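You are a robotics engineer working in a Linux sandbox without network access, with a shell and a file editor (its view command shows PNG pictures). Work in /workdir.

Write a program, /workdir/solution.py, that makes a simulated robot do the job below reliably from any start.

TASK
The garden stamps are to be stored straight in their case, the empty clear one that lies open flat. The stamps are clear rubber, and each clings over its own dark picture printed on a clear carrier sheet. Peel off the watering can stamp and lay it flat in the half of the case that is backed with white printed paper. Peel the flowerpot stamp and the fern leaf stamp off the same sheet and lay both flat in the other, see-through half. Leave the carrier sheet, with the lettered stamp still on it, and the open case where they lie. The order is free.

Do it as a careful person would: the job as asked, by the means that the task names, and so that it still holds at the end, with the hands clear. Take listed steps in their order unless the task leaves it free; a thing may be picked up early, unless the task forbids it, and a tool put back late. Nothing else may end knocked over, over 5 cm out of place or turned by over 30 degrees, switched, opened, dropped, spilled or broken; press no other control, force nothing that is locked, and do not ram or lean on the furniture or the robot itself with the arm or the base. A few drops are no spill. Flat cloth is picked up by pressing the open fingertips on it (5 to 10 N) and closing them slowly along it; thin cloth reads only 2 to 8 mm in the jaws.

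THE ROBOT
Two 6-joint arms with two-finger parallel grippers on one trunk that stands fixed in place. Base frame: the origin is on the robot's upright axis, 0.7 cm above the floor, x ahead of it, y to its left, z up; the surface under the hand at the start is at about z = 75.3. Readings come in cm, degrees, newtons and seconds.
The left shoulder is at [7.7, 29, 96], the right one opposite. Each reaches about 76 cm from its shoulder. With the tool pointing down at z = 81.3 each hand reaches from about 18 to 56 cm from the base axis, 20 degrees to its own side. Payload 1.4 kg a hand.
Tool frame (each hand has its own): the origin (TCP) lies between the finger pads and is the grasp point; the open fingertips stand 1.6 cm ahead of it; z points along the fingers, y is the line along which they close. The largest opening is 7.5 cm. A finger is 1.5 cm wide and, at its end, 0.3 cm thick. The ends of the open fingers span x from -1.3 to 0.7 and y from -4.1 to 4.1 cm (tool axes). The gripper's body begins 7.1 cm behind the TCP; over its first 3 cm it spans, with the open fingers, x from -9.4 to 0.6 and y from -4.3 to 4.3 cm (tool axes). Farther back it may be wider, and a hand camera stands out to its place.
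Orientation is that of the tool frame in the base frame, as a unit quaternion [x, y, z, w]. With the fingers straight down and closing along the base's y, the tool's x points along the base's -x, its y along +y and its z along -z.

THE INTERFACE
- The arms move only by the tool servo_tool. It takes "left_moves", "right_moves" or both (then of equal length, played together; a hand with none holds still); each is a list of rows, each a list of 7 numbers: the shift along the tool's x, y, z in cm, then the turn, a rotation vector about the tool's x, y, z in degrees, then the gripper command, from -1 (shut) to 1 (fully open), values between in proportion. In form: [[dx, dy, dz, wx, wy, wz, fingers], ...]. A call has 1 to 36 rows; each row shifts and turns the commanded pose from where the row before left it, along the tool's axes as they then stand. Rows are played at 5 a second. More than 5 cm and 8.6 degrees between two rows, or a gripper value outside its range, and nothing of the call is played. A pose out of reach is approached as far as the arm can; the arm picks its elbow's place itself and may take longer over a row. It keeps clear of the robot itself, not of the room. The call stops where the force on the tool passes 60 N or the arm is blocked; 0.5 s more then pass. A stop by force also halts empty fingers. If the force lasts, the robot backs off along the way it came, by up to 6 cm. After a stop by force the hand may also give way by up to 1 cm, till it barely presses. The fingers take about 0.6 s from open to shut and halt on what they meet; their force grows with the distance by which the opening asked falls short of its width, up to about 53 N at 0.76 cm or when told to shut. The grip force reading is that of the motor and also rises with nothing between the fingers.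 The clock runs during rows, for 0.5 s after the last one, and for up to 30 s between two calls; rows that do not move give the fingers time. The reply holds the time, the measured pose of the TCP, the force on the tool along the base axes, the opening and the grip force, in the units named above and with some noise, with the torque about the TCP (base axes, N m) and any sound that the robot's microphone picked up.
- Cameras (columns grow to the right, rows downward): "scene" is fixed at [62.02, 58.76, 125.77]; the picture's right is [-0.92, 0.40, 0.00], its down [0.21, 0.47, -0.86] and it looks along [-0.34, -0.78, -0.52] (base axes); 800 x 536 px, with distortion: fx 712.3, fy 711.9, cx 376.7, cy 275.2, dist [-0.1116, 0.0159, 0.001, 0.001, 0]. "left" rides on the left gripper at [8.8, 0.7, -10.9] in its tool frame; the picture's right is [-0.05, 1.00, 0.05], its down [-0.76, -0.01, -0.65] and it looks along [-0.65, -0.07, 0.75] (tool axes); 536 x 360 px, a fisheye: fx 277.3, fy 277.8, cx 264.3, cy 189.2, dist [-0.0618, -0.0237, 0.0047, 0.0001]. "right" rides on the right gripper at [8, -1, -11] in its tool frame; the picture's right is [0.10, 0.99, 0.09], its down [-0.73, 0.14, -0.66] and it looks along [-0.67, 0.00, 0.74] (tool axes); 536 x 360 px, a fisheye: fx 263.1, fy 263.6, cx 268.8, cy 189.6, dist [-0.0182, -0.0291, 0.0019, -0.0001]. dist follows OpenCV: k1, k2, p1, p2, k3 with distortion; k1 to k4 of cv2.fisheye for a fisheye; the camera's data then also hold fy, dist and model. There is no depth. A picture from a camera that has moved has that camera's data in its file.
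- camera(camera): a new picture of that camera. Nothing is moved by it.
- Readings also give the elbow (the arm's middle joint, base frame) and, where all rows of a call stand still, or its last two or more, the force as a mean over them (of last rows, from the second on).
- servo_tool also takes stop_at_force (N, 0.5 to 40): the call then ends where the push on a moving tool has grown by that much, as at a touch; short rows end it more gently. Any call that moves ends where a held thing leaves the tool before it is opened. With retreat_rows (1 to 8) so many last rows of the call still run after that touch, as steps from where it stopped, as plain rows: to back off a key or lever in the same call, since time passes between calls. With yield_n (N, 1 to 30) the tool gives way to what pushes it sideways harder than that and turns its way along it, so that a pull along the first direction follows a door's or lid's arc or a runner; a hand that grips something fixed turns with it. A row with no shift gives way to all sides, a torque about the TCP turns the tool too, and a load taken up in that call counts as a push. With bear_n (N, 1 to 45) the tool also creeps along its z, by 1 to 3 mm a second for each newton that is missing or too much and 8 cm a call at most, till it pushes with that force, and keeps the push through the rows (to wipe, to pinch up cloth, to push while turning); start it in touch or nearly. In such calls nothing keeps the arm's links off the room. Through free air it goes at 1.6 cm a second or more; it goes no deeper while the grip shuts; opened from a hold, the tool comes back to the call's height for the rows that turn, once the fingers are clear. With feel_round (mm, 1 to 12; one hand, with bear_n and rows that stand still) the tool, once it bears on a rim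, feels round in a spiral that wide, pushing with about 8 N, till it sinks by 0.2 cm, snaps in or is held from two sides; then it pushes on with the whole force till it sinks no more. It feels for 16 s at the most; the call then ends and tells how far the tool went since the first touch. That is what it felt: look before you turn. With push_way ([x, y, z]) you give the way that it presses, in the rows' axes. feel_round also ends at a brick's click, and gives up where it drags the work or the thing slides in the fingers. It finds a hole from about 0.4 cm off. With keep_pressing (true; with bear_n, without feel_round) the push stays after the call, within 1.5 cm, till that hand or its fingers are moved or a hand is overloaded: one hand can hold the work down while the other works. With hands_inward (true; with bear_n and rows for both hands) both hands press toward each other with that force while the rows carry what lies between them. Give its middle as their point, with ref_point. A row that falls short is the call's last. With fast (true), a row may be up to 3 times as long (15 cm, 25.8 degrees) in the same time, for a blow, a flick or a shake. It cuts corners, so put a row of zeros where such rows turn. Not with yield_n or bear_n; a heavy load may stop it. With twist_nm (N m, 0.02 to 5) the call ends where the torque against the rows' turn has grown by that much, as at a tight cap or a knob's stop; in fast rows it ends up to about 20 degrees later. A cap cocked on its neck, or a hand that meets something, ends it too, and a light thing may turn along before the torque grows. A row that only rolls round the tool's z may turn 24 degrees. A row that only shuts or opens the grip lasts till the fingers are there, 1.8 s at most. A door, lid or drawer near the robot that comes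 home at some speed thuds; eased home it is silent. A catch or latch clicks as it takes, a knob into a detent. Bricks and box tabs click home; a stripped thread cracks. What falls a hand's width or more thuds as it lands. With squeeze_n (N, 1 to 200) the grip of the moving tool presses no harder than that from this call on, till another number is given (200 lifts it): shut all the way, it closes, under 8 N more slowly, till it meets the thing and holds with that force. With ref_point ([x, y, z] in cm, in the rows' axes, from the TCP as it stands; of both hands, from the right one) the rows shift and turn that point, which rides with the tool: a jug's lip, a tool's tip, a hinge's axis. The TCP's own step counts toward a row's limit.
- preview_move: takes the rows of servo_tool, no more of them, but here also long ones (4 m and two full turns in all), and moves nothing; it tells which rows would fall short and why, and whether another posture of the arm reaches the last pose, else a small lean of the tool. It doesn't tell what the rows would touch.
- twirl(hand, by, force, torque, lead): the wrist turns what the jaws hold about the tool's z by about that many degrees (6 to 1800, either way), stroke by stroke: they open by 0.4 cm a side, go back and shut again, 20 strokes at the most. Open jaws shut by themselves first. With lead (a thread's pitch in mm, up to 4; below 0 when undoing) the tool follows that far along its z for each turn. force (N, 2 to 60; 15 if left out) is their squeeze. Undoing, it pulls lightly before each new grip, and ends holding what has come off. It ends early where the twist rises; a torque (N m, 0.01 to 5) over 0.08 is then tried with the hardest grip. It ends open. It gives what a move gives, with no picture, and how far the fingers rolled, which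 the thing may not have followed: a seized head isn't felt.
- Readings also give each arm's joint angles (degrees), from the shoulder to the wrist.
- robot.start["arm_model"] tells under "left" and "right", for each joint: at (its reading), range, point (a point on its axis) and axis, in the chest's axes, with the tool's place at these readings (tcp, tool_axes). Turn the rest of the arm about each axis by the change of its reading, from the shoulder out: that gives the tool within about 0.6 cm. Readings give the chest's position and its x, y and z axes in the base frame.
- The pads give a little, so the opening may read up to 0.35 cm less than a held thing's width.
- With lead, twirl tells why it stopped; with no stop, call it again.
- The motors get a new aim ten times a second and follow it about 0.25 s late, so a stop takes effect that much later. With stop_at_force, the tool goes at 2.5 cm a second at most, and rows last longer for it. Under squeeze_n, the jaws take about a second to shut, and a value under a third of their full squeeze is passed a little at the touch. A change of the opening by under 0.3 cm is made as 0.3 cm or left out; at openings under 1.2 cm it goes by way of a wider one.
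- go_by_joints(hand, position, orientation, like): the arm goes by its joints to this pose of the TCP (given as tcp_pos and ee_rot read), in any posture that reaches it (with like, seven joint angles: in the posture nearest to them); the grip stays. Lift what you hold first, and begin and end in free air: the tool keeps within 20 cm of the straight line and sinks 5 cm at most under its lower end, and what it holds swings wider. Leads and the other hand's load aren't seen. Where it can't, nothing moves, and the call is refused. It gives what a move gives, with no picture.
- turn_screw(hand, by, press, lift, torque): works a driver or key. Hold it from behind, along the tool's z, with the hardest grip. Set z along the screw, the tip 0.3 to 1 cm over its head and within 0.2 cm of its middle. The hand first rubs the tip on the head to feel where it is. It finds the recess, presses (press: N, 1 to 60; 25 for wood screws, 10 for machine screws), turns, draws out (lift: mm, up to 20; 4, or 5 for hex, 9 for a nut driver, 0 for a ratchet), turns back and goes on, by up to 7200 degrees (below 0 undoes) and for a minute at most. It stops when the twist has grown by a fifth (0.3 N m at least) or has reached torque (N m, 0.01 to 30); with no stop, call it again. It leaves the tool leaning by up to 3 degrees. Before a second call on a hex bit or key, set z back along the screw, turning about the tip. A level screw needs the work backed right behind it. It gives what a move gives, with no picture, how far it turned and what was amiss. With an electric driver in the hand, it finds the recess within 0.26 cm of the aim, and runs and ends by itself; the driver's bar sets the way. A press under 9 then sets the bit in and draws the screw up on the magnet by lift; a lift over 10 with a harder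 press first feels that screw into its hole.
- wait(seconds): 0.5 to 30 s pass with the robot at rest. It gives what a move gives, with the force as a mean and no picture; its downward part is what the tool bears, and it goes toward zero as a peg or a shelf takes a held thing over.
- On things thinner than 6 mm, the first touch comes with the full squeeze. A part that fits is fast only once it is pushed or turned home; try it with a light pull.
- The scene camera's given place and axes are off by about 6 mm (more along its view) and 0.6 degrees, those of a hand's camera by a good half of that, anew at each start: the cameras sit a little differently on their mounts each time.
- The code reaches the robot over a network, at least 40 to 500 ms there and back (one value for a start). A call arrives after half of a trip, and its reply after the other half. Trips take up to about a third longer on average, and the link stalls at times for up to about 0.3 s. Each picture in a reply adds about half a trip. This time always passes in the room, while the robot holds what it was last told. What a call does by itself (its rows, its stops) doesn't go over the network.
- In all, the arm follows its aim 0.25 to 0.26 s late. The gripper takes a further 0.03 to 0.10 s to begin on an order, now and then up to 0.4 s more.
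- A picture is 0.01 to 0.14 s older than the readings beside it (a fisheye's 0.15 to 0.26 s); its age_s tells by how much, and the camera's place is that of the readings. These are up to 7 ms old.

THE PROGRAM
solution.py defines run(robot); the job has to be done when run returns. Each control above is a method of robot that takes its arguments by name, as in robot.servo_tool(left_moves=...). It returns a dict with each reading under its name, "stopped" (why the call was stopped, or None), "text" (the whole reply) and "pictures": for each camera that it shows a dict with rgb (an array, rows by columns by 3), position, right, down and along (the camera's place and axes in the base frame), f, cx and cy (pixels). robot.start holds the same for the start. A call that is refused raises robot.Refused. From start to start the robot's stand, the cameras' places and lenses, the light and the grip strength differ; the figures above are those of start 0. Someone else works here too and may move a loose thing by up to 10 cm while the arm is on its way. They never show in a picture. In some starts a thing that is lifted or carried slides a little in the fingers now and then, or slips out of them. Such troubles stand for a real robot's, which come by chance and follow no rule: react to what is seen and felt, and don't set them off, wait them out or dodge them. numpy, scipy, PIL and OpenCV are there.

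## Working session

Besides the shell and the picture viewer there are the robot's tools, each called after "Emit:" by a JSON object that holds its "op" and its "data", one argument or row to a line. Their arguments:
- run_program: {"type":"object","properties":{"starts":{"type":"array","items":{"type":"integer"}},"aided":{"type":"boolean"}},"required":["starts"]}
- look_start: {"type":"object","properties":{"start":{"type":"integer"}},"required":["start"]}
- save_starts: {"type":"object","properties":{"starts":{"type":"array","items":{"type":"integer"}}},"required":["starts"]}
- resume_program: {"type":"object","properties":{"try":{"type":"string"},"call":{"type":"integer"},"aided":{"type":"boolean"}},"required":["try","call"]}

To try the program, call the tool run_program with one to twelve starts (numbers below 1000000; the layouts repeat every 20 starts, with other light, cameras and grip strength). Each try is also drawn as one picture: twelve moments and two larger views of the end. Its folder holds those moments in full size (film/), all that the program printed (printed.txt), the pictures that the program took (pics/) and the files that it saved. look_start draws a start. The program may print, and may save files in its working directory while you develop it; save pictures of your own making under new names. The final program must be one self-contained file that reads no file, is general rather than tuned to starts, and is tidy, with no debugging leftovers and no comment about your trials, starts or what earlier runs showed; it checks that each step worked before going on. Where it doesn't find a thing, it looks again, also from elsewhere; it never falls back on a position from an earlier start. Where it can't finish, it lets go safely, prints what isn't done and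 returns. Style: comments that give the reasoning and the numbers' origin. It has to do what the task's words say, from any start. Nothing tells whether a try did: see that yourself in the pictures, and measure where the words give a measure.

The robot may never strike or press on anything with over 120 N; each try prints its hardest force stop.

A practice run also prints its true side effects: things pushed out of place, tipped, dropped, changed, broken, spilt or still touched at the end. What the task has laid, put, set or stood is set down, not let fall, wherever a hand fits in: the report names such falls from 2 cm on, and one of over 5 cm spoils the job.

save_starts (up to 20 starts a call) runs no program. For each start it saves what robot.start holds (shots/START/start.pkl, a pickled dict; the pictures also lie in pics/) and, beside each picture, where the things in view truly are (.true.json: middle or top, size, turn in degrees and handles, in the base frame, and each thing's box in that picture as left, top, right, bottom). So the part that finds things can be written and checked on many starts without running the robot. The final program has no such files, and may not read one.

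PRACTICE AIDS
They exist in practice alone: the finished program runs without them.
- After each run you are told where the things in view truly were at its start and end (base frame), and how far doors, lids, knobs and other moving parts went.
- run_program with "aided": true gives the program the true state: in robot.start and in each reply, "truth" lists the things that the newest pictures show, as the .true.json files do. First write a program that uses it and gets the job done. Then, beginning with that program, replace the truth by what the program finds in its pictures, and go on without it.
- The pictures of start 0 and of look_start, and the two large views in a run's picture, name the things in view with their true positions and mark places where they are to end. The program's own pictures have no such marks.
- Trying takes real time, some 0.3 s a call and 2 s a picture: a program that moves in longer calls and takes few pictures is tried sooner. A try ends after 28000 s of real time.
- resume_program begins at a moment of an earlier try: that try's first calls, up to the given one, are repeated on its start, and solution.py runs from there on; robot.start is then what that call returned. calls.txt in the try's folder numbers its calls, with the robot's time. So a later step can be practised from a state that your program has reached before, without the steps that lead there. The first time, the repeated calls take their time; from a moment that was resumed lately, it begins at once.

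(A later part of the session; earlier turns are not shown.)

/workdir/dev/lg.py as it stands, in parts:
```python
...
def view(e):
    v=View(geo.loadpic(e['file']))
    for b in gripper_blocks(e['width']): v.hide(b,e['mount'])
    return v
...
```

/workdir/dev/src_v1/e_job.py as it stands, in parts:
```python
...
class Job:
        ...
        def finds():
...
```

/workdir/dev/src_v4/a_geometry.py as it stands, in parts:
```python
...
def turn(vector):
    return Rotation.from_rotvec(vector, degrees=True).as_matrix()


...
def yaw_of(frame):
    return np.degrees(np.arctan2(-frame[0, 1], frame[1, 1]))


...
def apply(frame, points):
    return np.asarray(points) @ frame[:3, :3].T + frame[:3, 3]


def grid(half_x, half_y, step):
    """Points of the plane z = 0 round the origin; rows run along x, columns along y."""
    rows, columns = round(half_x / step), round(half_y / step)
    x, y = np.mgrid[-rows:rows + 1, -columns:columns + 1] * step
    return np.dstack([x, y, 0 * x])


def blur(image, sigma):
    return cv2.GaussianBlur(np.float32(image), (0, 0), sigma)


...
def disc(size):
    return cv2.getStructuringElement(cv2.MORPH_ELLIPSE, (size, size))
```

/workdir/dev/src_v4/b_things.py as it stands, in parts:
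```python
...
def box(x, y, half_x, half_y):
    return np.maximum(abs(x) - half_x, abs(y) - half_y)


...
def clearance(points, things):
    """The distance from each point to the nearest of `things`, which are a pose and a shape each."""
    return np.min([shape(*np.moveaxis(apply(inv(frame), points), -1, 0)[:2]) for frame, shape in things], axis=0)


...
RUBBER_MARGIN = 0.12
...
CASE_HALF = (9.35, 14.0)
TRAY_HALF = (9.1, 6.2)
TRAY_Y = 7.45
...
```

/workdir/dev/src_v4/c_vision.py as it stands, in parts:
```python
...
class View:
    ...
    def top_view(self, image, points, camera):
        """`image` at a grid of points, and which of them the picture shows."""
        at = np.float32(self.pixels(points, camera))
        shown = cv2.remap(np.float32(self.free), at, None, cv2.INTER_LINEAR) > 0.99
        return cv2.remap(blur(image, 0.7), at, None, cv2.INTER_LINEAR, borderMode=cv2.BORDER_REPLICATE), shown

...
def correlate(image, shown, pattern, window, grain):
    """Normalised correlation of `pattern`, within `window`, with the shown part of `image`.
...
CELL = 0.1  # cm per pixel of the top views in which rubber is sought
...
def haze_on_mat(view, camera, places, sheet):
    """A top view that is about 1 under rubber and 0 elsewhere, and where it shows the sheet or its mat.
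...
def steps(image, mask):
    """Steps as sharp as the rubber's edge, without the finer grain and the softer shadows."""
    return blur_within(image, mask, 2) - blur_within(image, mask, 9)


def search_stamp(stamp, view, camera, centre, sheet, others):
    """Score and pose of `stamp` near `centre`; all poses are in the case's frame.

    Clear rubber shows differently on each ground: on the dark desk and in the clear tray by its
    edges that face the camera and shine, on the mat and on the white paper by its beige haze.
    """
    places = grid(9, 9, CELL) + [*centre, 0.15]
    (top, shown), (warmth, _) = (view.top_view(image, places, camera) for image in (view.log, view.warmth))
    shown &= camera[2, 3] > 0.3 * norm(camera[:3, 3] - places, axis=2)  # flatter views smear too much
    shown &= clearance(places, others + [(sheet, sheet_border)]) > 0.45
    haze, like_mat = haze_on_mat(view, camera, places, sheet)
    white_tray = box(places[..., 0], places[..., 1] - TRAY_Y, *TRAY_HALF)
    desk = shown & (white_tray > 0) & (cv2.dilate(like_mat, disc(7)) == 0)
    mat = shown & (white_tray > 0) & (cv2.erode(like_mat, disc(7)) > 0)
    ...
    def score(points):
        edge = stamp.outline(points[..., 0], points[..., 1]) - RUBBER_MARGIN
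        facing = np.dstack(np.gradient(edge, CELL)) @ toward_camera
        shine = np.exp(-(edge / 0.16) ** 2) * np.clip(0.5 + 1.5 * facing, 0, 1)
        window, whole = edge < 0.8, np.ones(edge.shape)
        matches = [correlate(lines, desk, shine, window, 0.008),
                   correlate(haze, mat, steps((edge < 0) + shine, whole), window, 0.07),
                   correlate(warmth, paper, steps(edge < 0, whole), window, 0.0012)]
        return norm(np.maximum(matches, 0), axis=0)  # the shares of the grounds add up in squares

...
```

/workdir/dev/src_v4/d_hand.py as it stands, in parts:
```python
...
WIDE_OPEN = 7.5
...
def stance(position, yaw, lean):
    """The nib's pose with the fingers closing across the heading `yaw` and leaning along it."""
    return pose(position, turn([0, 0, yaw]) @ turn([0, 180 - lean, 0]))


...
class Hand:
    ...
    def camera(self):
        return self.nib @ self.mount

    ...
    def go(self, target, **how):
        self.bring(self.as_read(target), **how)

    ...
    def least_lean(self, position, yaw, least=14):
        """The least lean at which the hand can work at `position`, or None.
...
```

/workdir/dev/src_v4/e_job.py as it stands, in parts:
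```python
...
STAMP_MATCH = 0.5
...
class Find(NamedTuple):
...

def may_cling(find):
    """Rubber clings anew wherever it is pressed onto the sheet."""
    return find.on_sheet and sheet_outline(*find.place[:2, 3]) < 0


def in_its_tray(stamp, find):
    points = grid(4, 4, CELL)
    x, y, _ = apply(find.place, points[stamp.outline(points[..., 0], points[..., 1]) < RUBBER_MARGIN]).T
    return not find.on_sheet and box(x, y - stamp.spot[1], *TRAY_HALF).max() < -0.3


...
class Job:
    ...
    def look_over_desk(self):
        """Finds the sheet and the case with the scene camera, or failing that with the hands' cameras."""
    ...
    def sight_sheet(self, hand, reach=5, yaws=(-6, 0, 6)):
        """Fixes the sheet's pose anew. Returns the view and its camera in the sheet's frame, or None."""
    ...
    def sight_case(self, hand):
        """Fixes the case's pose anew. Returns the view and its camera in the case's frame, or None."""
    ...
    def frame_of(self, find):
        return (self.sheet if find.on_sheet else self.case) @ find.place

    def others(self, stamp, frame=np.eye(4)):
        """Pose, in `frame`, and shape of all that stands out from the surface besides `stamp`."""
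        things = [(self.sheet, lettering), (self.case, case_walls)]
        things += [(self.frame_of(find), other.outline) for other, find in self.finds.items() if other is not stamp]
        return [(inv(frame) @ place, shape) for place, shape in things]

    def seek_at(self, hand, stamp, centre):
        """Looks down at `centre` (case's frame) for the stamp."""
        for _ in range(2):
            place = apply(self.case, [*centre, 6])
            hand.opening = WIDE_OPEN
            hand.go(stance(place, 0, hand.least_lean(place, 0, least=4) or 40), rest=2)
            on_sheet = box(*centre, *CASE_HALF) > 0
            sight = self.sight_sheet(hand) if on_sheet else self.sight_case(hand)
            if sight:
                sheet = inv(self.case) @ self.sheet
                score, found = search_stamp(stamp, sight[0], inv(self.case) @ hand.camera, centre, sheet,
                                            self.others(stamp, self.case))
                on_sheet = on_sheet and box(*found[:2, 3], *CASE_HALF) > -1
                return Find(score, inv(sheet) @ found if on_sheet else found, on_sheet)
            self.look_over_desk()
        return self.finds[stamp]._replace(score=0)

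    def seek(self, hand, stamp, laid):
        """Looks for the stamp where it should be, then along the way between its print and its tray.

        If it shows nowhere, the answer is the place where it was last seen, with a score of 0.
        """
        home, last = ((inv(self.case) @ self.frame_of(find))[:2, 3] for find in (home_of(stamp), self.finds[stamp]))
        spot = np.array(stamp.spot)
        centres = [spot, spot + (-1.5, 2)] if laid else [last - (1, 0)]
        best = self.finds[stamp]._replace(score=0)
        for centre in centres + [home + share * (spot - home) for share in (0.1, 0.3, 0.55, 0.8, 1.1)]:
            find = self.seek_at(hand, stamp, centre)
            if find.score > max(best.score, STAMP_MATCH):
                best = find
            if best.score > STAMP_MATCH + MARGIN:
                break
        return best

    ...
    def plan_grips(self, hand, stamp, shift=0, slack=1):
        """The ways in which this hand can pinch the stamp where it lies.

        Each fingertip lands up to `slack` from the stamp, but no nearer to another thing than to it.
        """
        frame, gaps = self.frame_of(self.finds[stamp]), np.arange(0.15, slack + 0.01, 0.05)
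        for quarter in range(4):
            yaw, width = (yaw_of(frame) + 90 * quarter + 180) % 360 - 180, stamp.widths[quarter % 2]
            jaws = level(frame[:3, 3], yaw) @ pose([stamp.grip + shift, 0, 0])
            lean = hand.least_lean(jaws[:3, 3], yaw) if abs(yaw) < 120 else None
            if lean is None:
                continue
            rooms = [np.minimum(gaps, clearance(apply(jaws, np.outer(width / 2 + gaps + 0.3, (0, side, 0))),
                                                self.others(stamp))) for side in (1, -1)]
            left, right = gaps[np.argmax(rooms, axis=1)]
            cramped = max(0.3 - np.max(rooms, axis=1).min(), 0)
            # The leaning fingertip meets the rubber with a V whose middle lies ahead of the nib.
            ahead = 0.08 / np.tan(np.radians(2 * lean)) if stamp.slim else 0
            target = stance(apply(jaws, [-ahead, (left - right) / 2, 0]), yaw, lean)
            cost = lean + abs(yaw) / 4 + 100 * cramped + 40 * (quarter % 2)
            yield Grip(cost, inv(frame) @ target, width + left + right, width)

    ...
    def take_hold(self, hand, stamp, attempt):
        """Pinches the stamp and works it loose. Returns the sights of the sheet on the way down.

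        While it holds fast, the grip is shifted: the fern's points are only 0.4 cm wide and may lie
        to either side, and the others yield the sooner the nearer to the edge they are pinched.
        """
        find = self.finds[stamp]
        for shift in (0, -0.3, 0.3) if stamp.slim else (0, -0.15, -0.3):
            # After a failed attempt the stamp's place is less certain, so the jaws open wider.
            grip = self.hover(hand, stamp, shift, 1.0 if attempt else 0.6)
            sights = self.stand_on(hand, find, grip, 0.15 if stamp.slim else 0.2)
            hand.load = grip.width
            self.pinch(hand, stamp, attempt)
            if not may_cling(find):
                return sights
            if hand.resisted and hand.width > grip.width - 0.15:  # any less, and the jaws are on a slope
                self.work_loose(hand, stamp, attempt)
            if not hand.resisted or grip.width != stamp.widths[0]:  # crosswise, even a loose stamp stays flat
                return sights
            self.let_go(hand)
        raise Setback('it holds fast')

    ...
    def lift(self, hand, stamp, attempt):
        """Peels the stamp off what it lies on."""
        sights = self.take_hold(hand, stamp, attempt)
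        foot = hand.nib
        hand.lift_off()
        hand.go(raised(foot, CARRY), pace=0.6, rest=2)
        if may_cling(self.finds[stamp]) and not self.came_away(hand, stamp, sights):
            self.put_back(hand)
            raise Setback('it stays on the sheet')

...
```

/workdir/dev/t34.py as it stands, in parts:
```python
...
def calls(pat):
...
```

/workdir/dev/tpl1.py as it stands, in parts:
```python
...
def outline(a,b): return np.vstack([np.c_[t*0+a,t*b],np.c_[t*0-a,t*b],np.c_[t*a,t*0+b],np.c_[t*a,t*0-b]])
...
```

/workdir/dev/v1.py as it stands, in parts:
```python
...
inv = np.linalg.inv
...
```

View /workdir/dev/m.png

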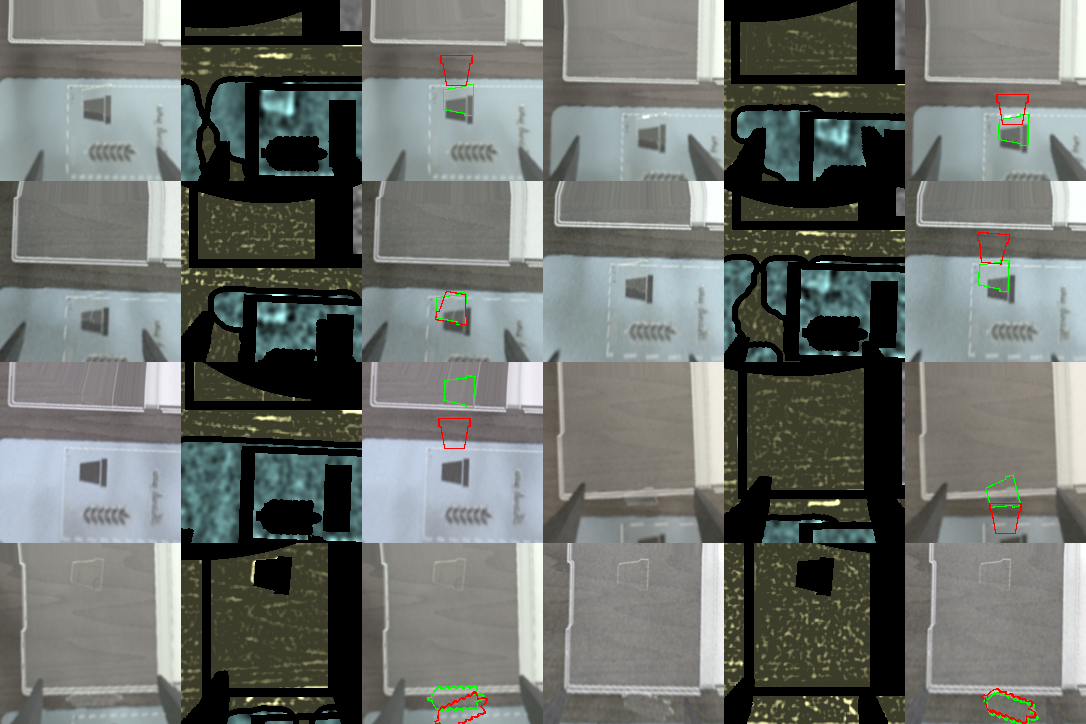

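```bash
cd /workdir
cat > dev/t35.py <<'E'
# bench over all logged searches; variants come from dev/det2.py with PAR
import sys; AR=sys.argv[1:]; sys.argv=['x']
exec(open('/workdir/dev/t34.py').read()); cv2.setNumThreads(1)
PAR={}; exec(open('/workdir/dev/det2.py').read())
def zone(c):
    p=c['true'][:3,3]; q=apply(inv(c['sheet']),p)
    return 'home' if norm(q[:2]-c['stamp'].home)<.3 else 'sheet' if q[0]>-4.2 else 'gap' if p[0]>7.5 else 'paper' if p[1]>0 else 'tray'
def one(c):
    global best_places
    M=[]
    def bp(score,places,around,yaws):
        A=np.array([score(around@turn([0,0,y])) for y in yaws]); M.extend([A,places,list(yaws)]); return [(0,0)]
    best_places=bp; v=view(c['e']); search_stamp(c['stamp'],v,c['cam'],c['centre'],c['sheet'],c['others'])
    A,P,Y=M; t=c['true']; d=norm(P[...,:2]-t[:2,3],axis=2)
    inview=norm(c['centre']-t[:2,3])<4.5
    if not inview: return c['id'],zone(c),c['s'],None,A[:,d>3].max(),0
    near=A[:,d<1.3].max(1); dy=(Y[near.argmax()]-yaw_of(t)+180)%360-180
    if c['s']=='fern': dy=(dy+90)%180-90
    return c['id'],zone(c),c['s'],near.max(),A[:,d>3].max(),dy
from multiprocessing import Pool
seen={}; use=[]
for pat in ('02[89]_*','03*'):
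  for c in calls(pat):
    if c['true'] is None: continue
    k=(c['id'].split('@')[0],c['s'],zone(c),round(c['centre'][0]/4)); seen[k]=seen.get(k,0)+1
    if seen[k]<=2 and (not os.environ.get('S') or c['s'] in os.environ['S']): use.append(c)
for a in AR:
    keep=dict(PAR); PAR.update(eval(f'dict({a})')); print('==',a,len(use))
    with Pool(2) as pool: R=pool.map(one,use)
    for z in ('home','sheet','gap','tray','paper'):
        v=sorted((round(float(r[3]),2),r[0]+r[2][0]) for r in R if r[1]==z and r[3] is not None)
        if v: print(z,len(v),'med',v[len(v)//2][0],'badyaw',sum(abs(r[5])>25 for r in R if r[1]==z),*[f'{a}:{b}' for a,b in v[:4]])
    f=sorted(((round(float(r[4]),2),r[0]+r[2][0]) for r in R),reverse=True)
    print('false',*[f'{a}:{b}' for a,b in f[:6]],'>.5:',sum(a>.5 for a,b in f),'>.45:',sum(a>.45 for a,b in f))
    PAR.clear(); PAR.update(keep)
E
cat > dev/det2.py <<'E'
PAR.update(base=.5,back=0,clip=.15,side=0,long=71,mask=.45)
def glints(top):
    lines = blur(np.minimum(cv2.morphologyEx(top, cv2.MORPH_TOPHAT, disc(7)), PAR['clip']), 1)
    long_lines = [cv2.morphologyEx(cv2.dilate(lines, disc(5)), cv2.MORPH_OPEN, np.ones(size))
                  for size in ((PAR['long'], 1), (1, PAR['long']))]
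    return np.maximum(lines - np.maximum(*long_lines), 0)
def search_stamp(stamp, view, camera, centre, sheet, others):
    places = grid(9, 9, CELL) + [*centre, 0.15]
    (top, shown), (warmth, _) = (view.top_view(image, places, camera) for image in (view.log, view.warmth))
    shown &= camera[2, 3] > 0.3 * norm(camera[:3, 3] - places, axis=2)  # flatter views smear too much
    shown &= clearance(places, others + [(sheet, sheet_border)]) > PAR['mask']
    haze, like_mat = haze_on_mat(view, camera, places, sheet)
    white_tray = box(places[..., 0], places[..., 1] - TRAY_Y, *TRAY_HALF)
    desk = shown & (white_tray > 0) & (cv2.dilate(like_mat, disc(7)) == 0)
    mat = shown & (white_tray > 0) & (cv2.erode(like_mat, disc(7)) > 0)
    paper = shown & (white_tray < -0.7)
    lines, haze, warmth = glints(top), steps(haze, mat), steps(warmth, paper)
    toward_camera = (camera[:2, 3] - centre) / norm(camera[:2, 3] - centre)
    def score(points):
        edge = stamp.outline(points[..., 0], points[..., 1]) - RUBBER_MARGIN
        facing = np.dstack(np.gradient(edge, CELL)) @ toward_camera
        ring = np.exp(-(edge / 0.16) ** 2)
        shine = ring * np.clip(0.5 + 1.5 * facing, 0, 1)
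        sh2 = ring * np.clip(PAR['base'] + 1.5 * facing, PAR['back'], 1)
        window, whole = edge < 0.8, np.ones(edge.shape)
        m = correlate(lines, desk, sh2, window, 0.008)
        if PAR['side']: m = np.minimum(m, PAR['side'] + correlate(lines, desk, sh2, window & (facing < .7), 0.008))
        matches = [m, correlate(haze, mat, steps((edge < 0) + shine, whole), window, 0.07),
                   correlate(warmth, paper, steps(edge < 0, whole), window, 0.0012)]
        return norm(np.maximum(matches, 0), axis=0)
    return best_places(score, places, grid(4.8, 4.8, CELL), range(0, 360, 5))[0]
E
ls runs/02[89]*/found.pkl runs/03*/found.pkl | wc -l; ls -d runs/02[89]* runs/03* | wc -l; time S=pot python3 dev/t35.py "" "side=.25" "base=.8,back=.4" "clip=.07"
```

```text
29
29
==  52
sheet 13 med 0.63 badyaw 5 0.56:33/50@426p 0.56:33/50@755p 0.58:33/0@489p 0.59:33/50@592p
gap 7 med 0.57 badyaw 2 0.23:33/7@339p 0.36:33/7@337p 0.55:33/5@216p 0.57:33/7@335p
tray 11 med 0.77 badyaw 2 0.74:31/46@179p 0.74:33/50@834p 0.74:33/5@279p 0.75:31/40@175p
false 0.7:31/42@167p 0.61:33/0@268p 0.61:31/9@251p 0.6:33/9@318p 0.6:31/9@156p 0.57:33/50@755p >.5: 6 >.45: 11
== side=.25 52
sheet 13 med 0.63 badyaw 5 0.56:33/50@426p 0.56:33/50@755p 0.58:33/0@489p 0.59:33/50@592p
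gap 7 med 0.57 badyaw 2 0.23:33/7@339p 0.36:33/7@337p 0.55:33/5@216p 0.57:33/7@335p
tray 11 med 0.77 badyaw 1 0.73:33/5@279p 0.74:31/46@179p 0.74:33/50@834p 0.75:31/40@175p
false 0.56:33/9@318p 0.56:33/0@268p 0.54:31/42@167p 0.53:31/9@156p 0.49:33/50@755p 0.49:31/9@251p >.5: 4 >.45: 9
== base=.8,back=.4 52
sheet 13 med 0.63 badyaw 5 0.56:33/50@426p 0.56:33/50@755p 0.58:33/0@489p 0.59:33/50@592p
gap 7 med 0.61 badyaw 4 0.21:33/7@339p 0.34:33/7@337p 0.52:33/7@335p 0.61:33/5@216p
tray 11 med 0.74 badyaw 0 0.68:31/46@179p 0.7:33/50@834p 0.71:31/40@175p 0.72:31/42@167p
false 0.58:31/42@167p 0.53:33/0@268p 0.5:33/9@318p 0.5:31/9@251p 0.49:31/9@156p 0.48:33/50@755p >.5: 2 >.45: 6
== clip=.07 52
sheet 13 med 0.63 badyaw 5 0.56:33/50@426p 0.56:33/50@755p 0.58:33/0@489p 0.59:33/50@592p
gap 7 med 0.41 badyaw 3 0.19:33/7@339p 0.25:33/7@337p 0.4:33/7@335p 0.41:33/1@258p
tray 11 med 0.57 badyaw 1 0.48:31/46@179p 0.51:33/50@834p 0.55:31/44@254p 0.56:31/42@167p
false 0.51:33/0@268p 0.44:31/9@251p 0.44:31/9@247p 0.44:31/42@167p 0.43:33/7@337p 0.43:33/5@214p >.5: 1 >.45: 1
real	4m23.652s
user	8m4.535s
sys	0m1.334s
```

```bash
cd /workdir && python3 - <<'E'
s=open('dev/det2.py').read()
s=s.replace("mask=.45)","mask=.45,yaw=0)").replace("        return norm(np.maximum(matches, 0), axis=0)\n","        dx = (points[1, 0] - points[0, 0]) / CELL\n        return norm(np.maximum(matches, 0), axis=0) * (1 - PAR['yaw'] * (1 - max(dx @ (sheet[:3, 0] * [1, -1, 0]), 0)))\n")
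open('dev/det2.py','w').write(s)
E
time S=pot python3 dev/t35.py "base=.8,back=.4,yaw=.1" "base=.8,back=.4,yaw=.1,side=.15" "base=.8,back=.4,yaw=.15,clip=.12"  "base=1,back=.5,yaw=.15"
```

```text
== base=.8,back=.4,yaw=.1 52
sheet 13 med 0.63 badyaw 1 0.51:33/50@755p 0.55:33/50@426p 0.58:33/0@489p 0.58:33/50@592p
gap 7 med 0.61 badyaw 1 0.2:33/7@339p 0.31:33/7@337p 0.5:33/7@335p 0.61:33/5@216p
tray 11 med 0.72 badyaw 1 0.68:31/46@179p 0.7:31/9@731p 0.7:33/50@834p 0.71:31/40@175p
false 0.53:33/0@268p 0.52:31/42@167p 0.5:33/9@318p 0.49:31/9@156p 0.48:33/50@755p 0.45:31/9@251p >.5: 2 >.45: 5
== base=.8,back=.4,yaw=.1,side=.15 52
sheet 13 med 0.63 badyaw 1 0.51:33/50@755p 0.55:33/50@426p 0.58:33/0@489p 0.58:33/50@592p
gap 7 med 0.59 badyaw 1 0.2:33/7@339p 0.31:33/7@337p 0.5:33/7@335p 0.59:33/5@218p
tray 11 med 0.72 badyaw 1 0.67:31/46@179p 0.7:31/9@731p 0.7:33/50@834p 0.71:31/40@175p
false 0.43:33/5@214p 0.42:33/9@318p 0.41:33/0@268p 0.4:31/9@251p 0.4:31/9@156p 0.39:33/5@216p >.5: 0 >.45: 0
== base=.8,back=.4,yaw=.15,clip=.12 52
sheet 13 med 0.63 badyaw 0 0.49:33/50@755p 0.55:33/50@426p 0.58:33/0@489p 0.58:33/50@592p
gap 7 med 0.57 badyaw 1 0.19:33/7@339p 0.27:33/7@337p 0.47:33/7@335p 0.57:33/1@258p
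tray 11 med 0.7 badyaw 1 0.64:31/46@179p 0.67:31/9@731p 0.67:33/50@834p 0.69:31/42@167p
false 0.52:33/0@268p 0.49:31/42@167p 0.48:33/9@318p 0.48:31/9@156p 0.46:33/50@755p 0.43:33/5@214p >.5: 1 >.45: 5
== base=1,back=.5,yaw=.15 52
sheet 13 med 0.63 badyaw 0 0.49:33/50@755p 0.55:33/50@426p 0.58:33/0@489p 0.58:33/50@592p
gap 7 med 0.6 badyaw 1 0.24:33/7@339p 0.28:33/7@337p 0.47:33/7@335p 0.6:33/1@258p
tray 11 med 0.69 badyaw 1 0.65:31/46@179p 0.65:31/9@731p 0.66:33/50@834p 0.69:31/40@175p
false 0.5:33/0@268p 0.46:31/42@167p 0.45:33/9@318p 0.45:31/9@156p 0.44:33/50@755p 0.43:33/5@214p >.5: 0 >.45: 2
real	4m29.794s
user	8m12.733s
sys	0m3.936s
```

```bash
cd /workdir; time S=can,fern timeout 570 python3 dev/t35.py "" "base=.8,back=.4,yaw=.1,side=.15"
```

```text
==  99
home 4 med 0.79 badyaw 0 0.78:31/44@304f 0.79:31/44@360f 0.79:33/50@923f 0.87:31/57@244f
sheet 8 med 0.72 badyaw 0 0.49:33/9@567f 0.57:33/9@571f 0.58:33/9@569f 0.71:33/9@94c
gap 16 med 0.42 badyaw 0 0.17:33/0@661f 0.25:33/0@726f 0.26:33/0@663f 0.28:33/0@724f
tray 8 med 0.77 badyaw 0 0.71:31/46@264f 0.71:31/57@332f 0.76:31/40@319f 0.76:31/44@508f
paper 16 med 0.67 badyaw 0 0.52:33/50@265c 0.53:31/46@89c 0.59:31/46@87c 0.62:31/40@80c
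false 0.52:33/9@92c 0.51:33/1@90c 0.48:33/1@512f 0.47:33/9@94c 0.47:33/50@267c 0.47:31/44@88c >.5: 2 >.45: 9
== base=.8,back=.4,yaw=.1,side=.15 99
home 4 med 0.79 badyaw 0 0.78:31/44@304f 0.78:33/50@923f 0.79:31/44@360f 0.86:31/57@244f
sheet 8 med 0.71 badyaw 0 0.49:33/9@567f 0.57:33/9@571f 0.58:33/9@569f 0.69:33/1@92c
gap 16 med 0.38 badyaw 0 0.19:33/0@661f 0.23:33/0@663f 0.23:33/0@724f 0.23:33/0@726f
tray 8 med 0.73 badyaw 0 0.66:31/57@332f 0.68:31/46@264f 0.71:31/40@319f 0.72:31/42@255f
paper 16 med 0.67 badyaw 0 0.52:33/50@265c 0.53:31/46@89c 0.59:31/46@87c 0.62:31/40@80c
false 0.5:33/1@512f 0.47:33/9@92c 0.47:31/44@88c 0.46:33/1@90c 0.44:33/0@724f 0.44:33/0@160c >.5: 0 >.45: 4
real	4m23.071s
user	8m13.079s
sys	0m3.166s
```

```bash
cd /workdir && python3 dev/t34.py 33/0@659 33/0@661 33/0@663 33/50@1090 33/50@1092 33/50@1094
```

```text
33/0@659 0.4 [16.4 -4.8] 100 true (array([10.2, -6.4]), 3)
33/0@661 0.4 [13.3 -5.7] 120 true (array([10.2, -6.5]), 2)
33/0@663 0.43 [16.1 -5.4] 90 true (array([10.2, -6.6]), 2)
33/50@1090 0.45 [24.8 -9.4] -95 true (array([11.3, -5. ]), -19)
33/50@1092 0.47 [11.2 -5.6] 175 true (array([11. , -5.4]), -19)
33/50@1094 0.42 [10.9 -5.7] 160 true (array([11. , -5.7]), -19)
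```

View /workdir/dev/m.png

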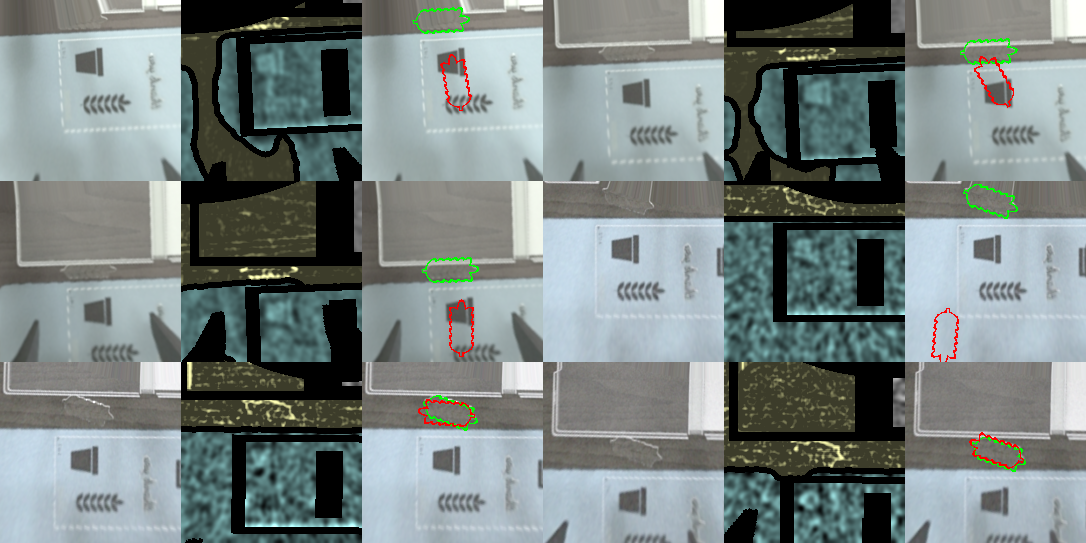

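```bash
cd /workdir && python3 - <<'E'
import re
p='src/c_vision.py'; s=open(p).read()
old=s[s.index("        shine = np.exp(-(edge / 0.16) ** 2)"):]
new='''        shine = np.exp(-(edge / 0.16) ** 2) * np.clip(0.8 + 1.5 * facing, 0.4, 1)
        window, whole = edge < 0.8, np.ones(edge.shape)
        # A short streak in the wood looks like the facing edge, so the other edges have to show as well.
        all_edges, other_edges = (correlate(lines, desk, shine, part, 0.008) for part in (window, window & (facing < 0.7)))
        matches = [np.minimum(all_edges, other_edges + 0.15),
                   correlate(haze, mat, steps((edge < 0) + shine, whole), window, 0.07),
                   correlate(warmth, paper, steps(edge < 0, whole), window, 0.0012)]
        return norm(np.maximum(matches, 0), axis=0)  # the shares of the grounds add up in squares

    # The pot is nearly square. In doubt, a stamp is taken to have kept the way it lay on the sheet.
    found = best_places(score, places, grid(4.8, 4.8, CELL), range(0, 360, 5))
    return max(((match * (0.9 + 0.1 * max(place[:3, 0] @ sheet[:3, 0], 0)), place) for match, place in found),
               key=lambda item: item[0])


'''
s=s.replace(old,new).replace("""by its
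    edges that face the camera and shine, on the mat and on the white paper by its beige haze.""","""by its
    edges, which shine most toward the camera; on the mat and on the white paper by its beige haze.""")
open(p,'w').write(s)

p='src/e_job.py'; s=open(p).read()
old=s[s.index("    def seek_at("):s.index("    def seek(self")]
new='''    def seek_at(self, hand, stamp, centre):
        """Looks down at `centre` (case's frame) for the stamp."""
        for _ in range(3):
            place = apply(self.case, [*centre, 6])
            hand.opening = WIDE_OPEN
            hand.go(stance(place, 0, hand.least_lean(place, 0, least=4) or 40), rest=2)
            on_sheet = box(*centre, *CASE_HALF) > 0
            sight = self.sight_sheet(hand) if on_sheet else self.sight_case(hand)
            if not sight:
                self.look_over_desk()
                continue
            sheet = inv(self.case) @ self.sheet
            score, found = search_stamp(stamp, sight[0], inv(self.case) @ hand.camera, centre, sheet,
                                        self.others(stamp, self.case))
            # A find well beyond the case's rim takes another look, as the other landmark will guide the hand.
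            centre = found[:2, 3]
            if score < STAMP_MATCH or box(*centre, *CASE_HALF) * (1 if on_sheet else -1) > -1:
                return Find(score, inv(sheet) @ found if on_sheet else found, on_sheet)
        return self.finds[stamp]._replace(score=0)

'''
s=s.replace(old,new)
open(p,'w').write(s)
E
sed -i 's/return \[(0,0)\]/return [(0,np.eye(4))]/' dev/t35.py; cp dev/det2.py dev/det2_old.py; echo > dev/det2.py; time timeout 570 python3 dev/t35.py ""
```

```text
==  151
home 4 med 0.78 badyaw 0 0.77:31/44@304f 0.78:31/44@360f 0.78:33/50@923f 0.86:31/57@244f
sheet 21 med 0.63 badyaw 6 0.48:33/9@567f 0.55:33/50@755p 0.55:33/9@569f 0.55:33/9@571f
gap 23 med 0.44 badyaw 2 0.2:33/0@661f 0.21:33/7@339p 0.23:33/0@663f 0.23:33/0@726f
tray 19 med 0.73 badyaw 0 0.66:31/57@332f 0.67:31/46@179p 0.68:31/46@264f 0.7:33/50@834p
paper 16 med 0.67 badyaw 0 0.52:33/50@265c 0.53:31/46@89c 0.59:31/46@87c 0.62:31/40@80c
false 0.52:33/9@92c 0.51:33/1@90c 0.5:33/1@512f 0.48:33/9@94c 0.47:33/50@267c 0.47:31/44@88c >.5: 2 >.45: 8
real	3m37.077s
user	7m8.554s
sys	0m0.502s
```

```bash
cd /workdir && python3 - <<'E'
p='src/e_job.py'; s=open(p).read()
if 'def may_cling' in s:
    old=s[s.index("def may_cling(find):"):s.index("def in_its_tray(")]
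    s=s.replace(old,'')
    s=s.replace("""            if not may_cling(find):
                return sights
""","")
    s=s.replace("if may_cling(self.finds[stamp]) and not","if self.finds[stamp].on_sheet and not")
    s=s.replace('''        Each fingertip lands up to `slack` from the stamp, but no nearer to another thing than to it.
        """
        frame, gaps = self.frame_of(self.finds[stamp]), np.arange(0.15, slack + 0.01, 0.05)
        for quarter in range(4):
''','''        Each fingertip lands up to `slack` from the stamp, but no nearer to another thing than to it.
        A crosswise pinch doesn't tell whether the stamp clings, so in a tray it might drag the case.
        """
        find = self.finds[stamp]
        frame, gaps = self.frame_of(find), np.arange(0.15, slack + 0.01, 0.05)
        for quarter in (0, 1, 2, 3) if find.on_sheet else (0, 2):
''')
    s=s.replace('''        """Peels the stamp off what it lies on."""''','''        """Peels the stamp off what it lies on; it clings anew wherever it is pressed onto plastic."""''')
    open(p,'w').write(s)
p='src/a_geometry.py'; s=open(p).read()
if not s.startswith('"""'):
    s='''"""Peels three clear rubber stamps off their carrier sheet and lays them flat in the open case.

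The arms' readings are out by a centimetre and several degrees, but a pinch has to be right to
2 mm. So a hand steers by its own camera, with the sheet's dark prints as the landmark. For each
stamp it stands its fingertips on the sheet, pinches, prises the stamp loose, checks that the print
is bare, sets the stamp down in its tray, pats it flat and checks that it lies there. A stamp that
gets lost on the way is sought and picked up again.

Lengths are in cm, angles in degrees, forces in N. Poses are 4 x 4 matrices.
"""
'''+s
    open(p,'w').write(s)
E
grep -n "may_cling" src/*.py; sh dev/mk.sh; ls runs | tail -2
```

```text
033_start7
033_start9
```

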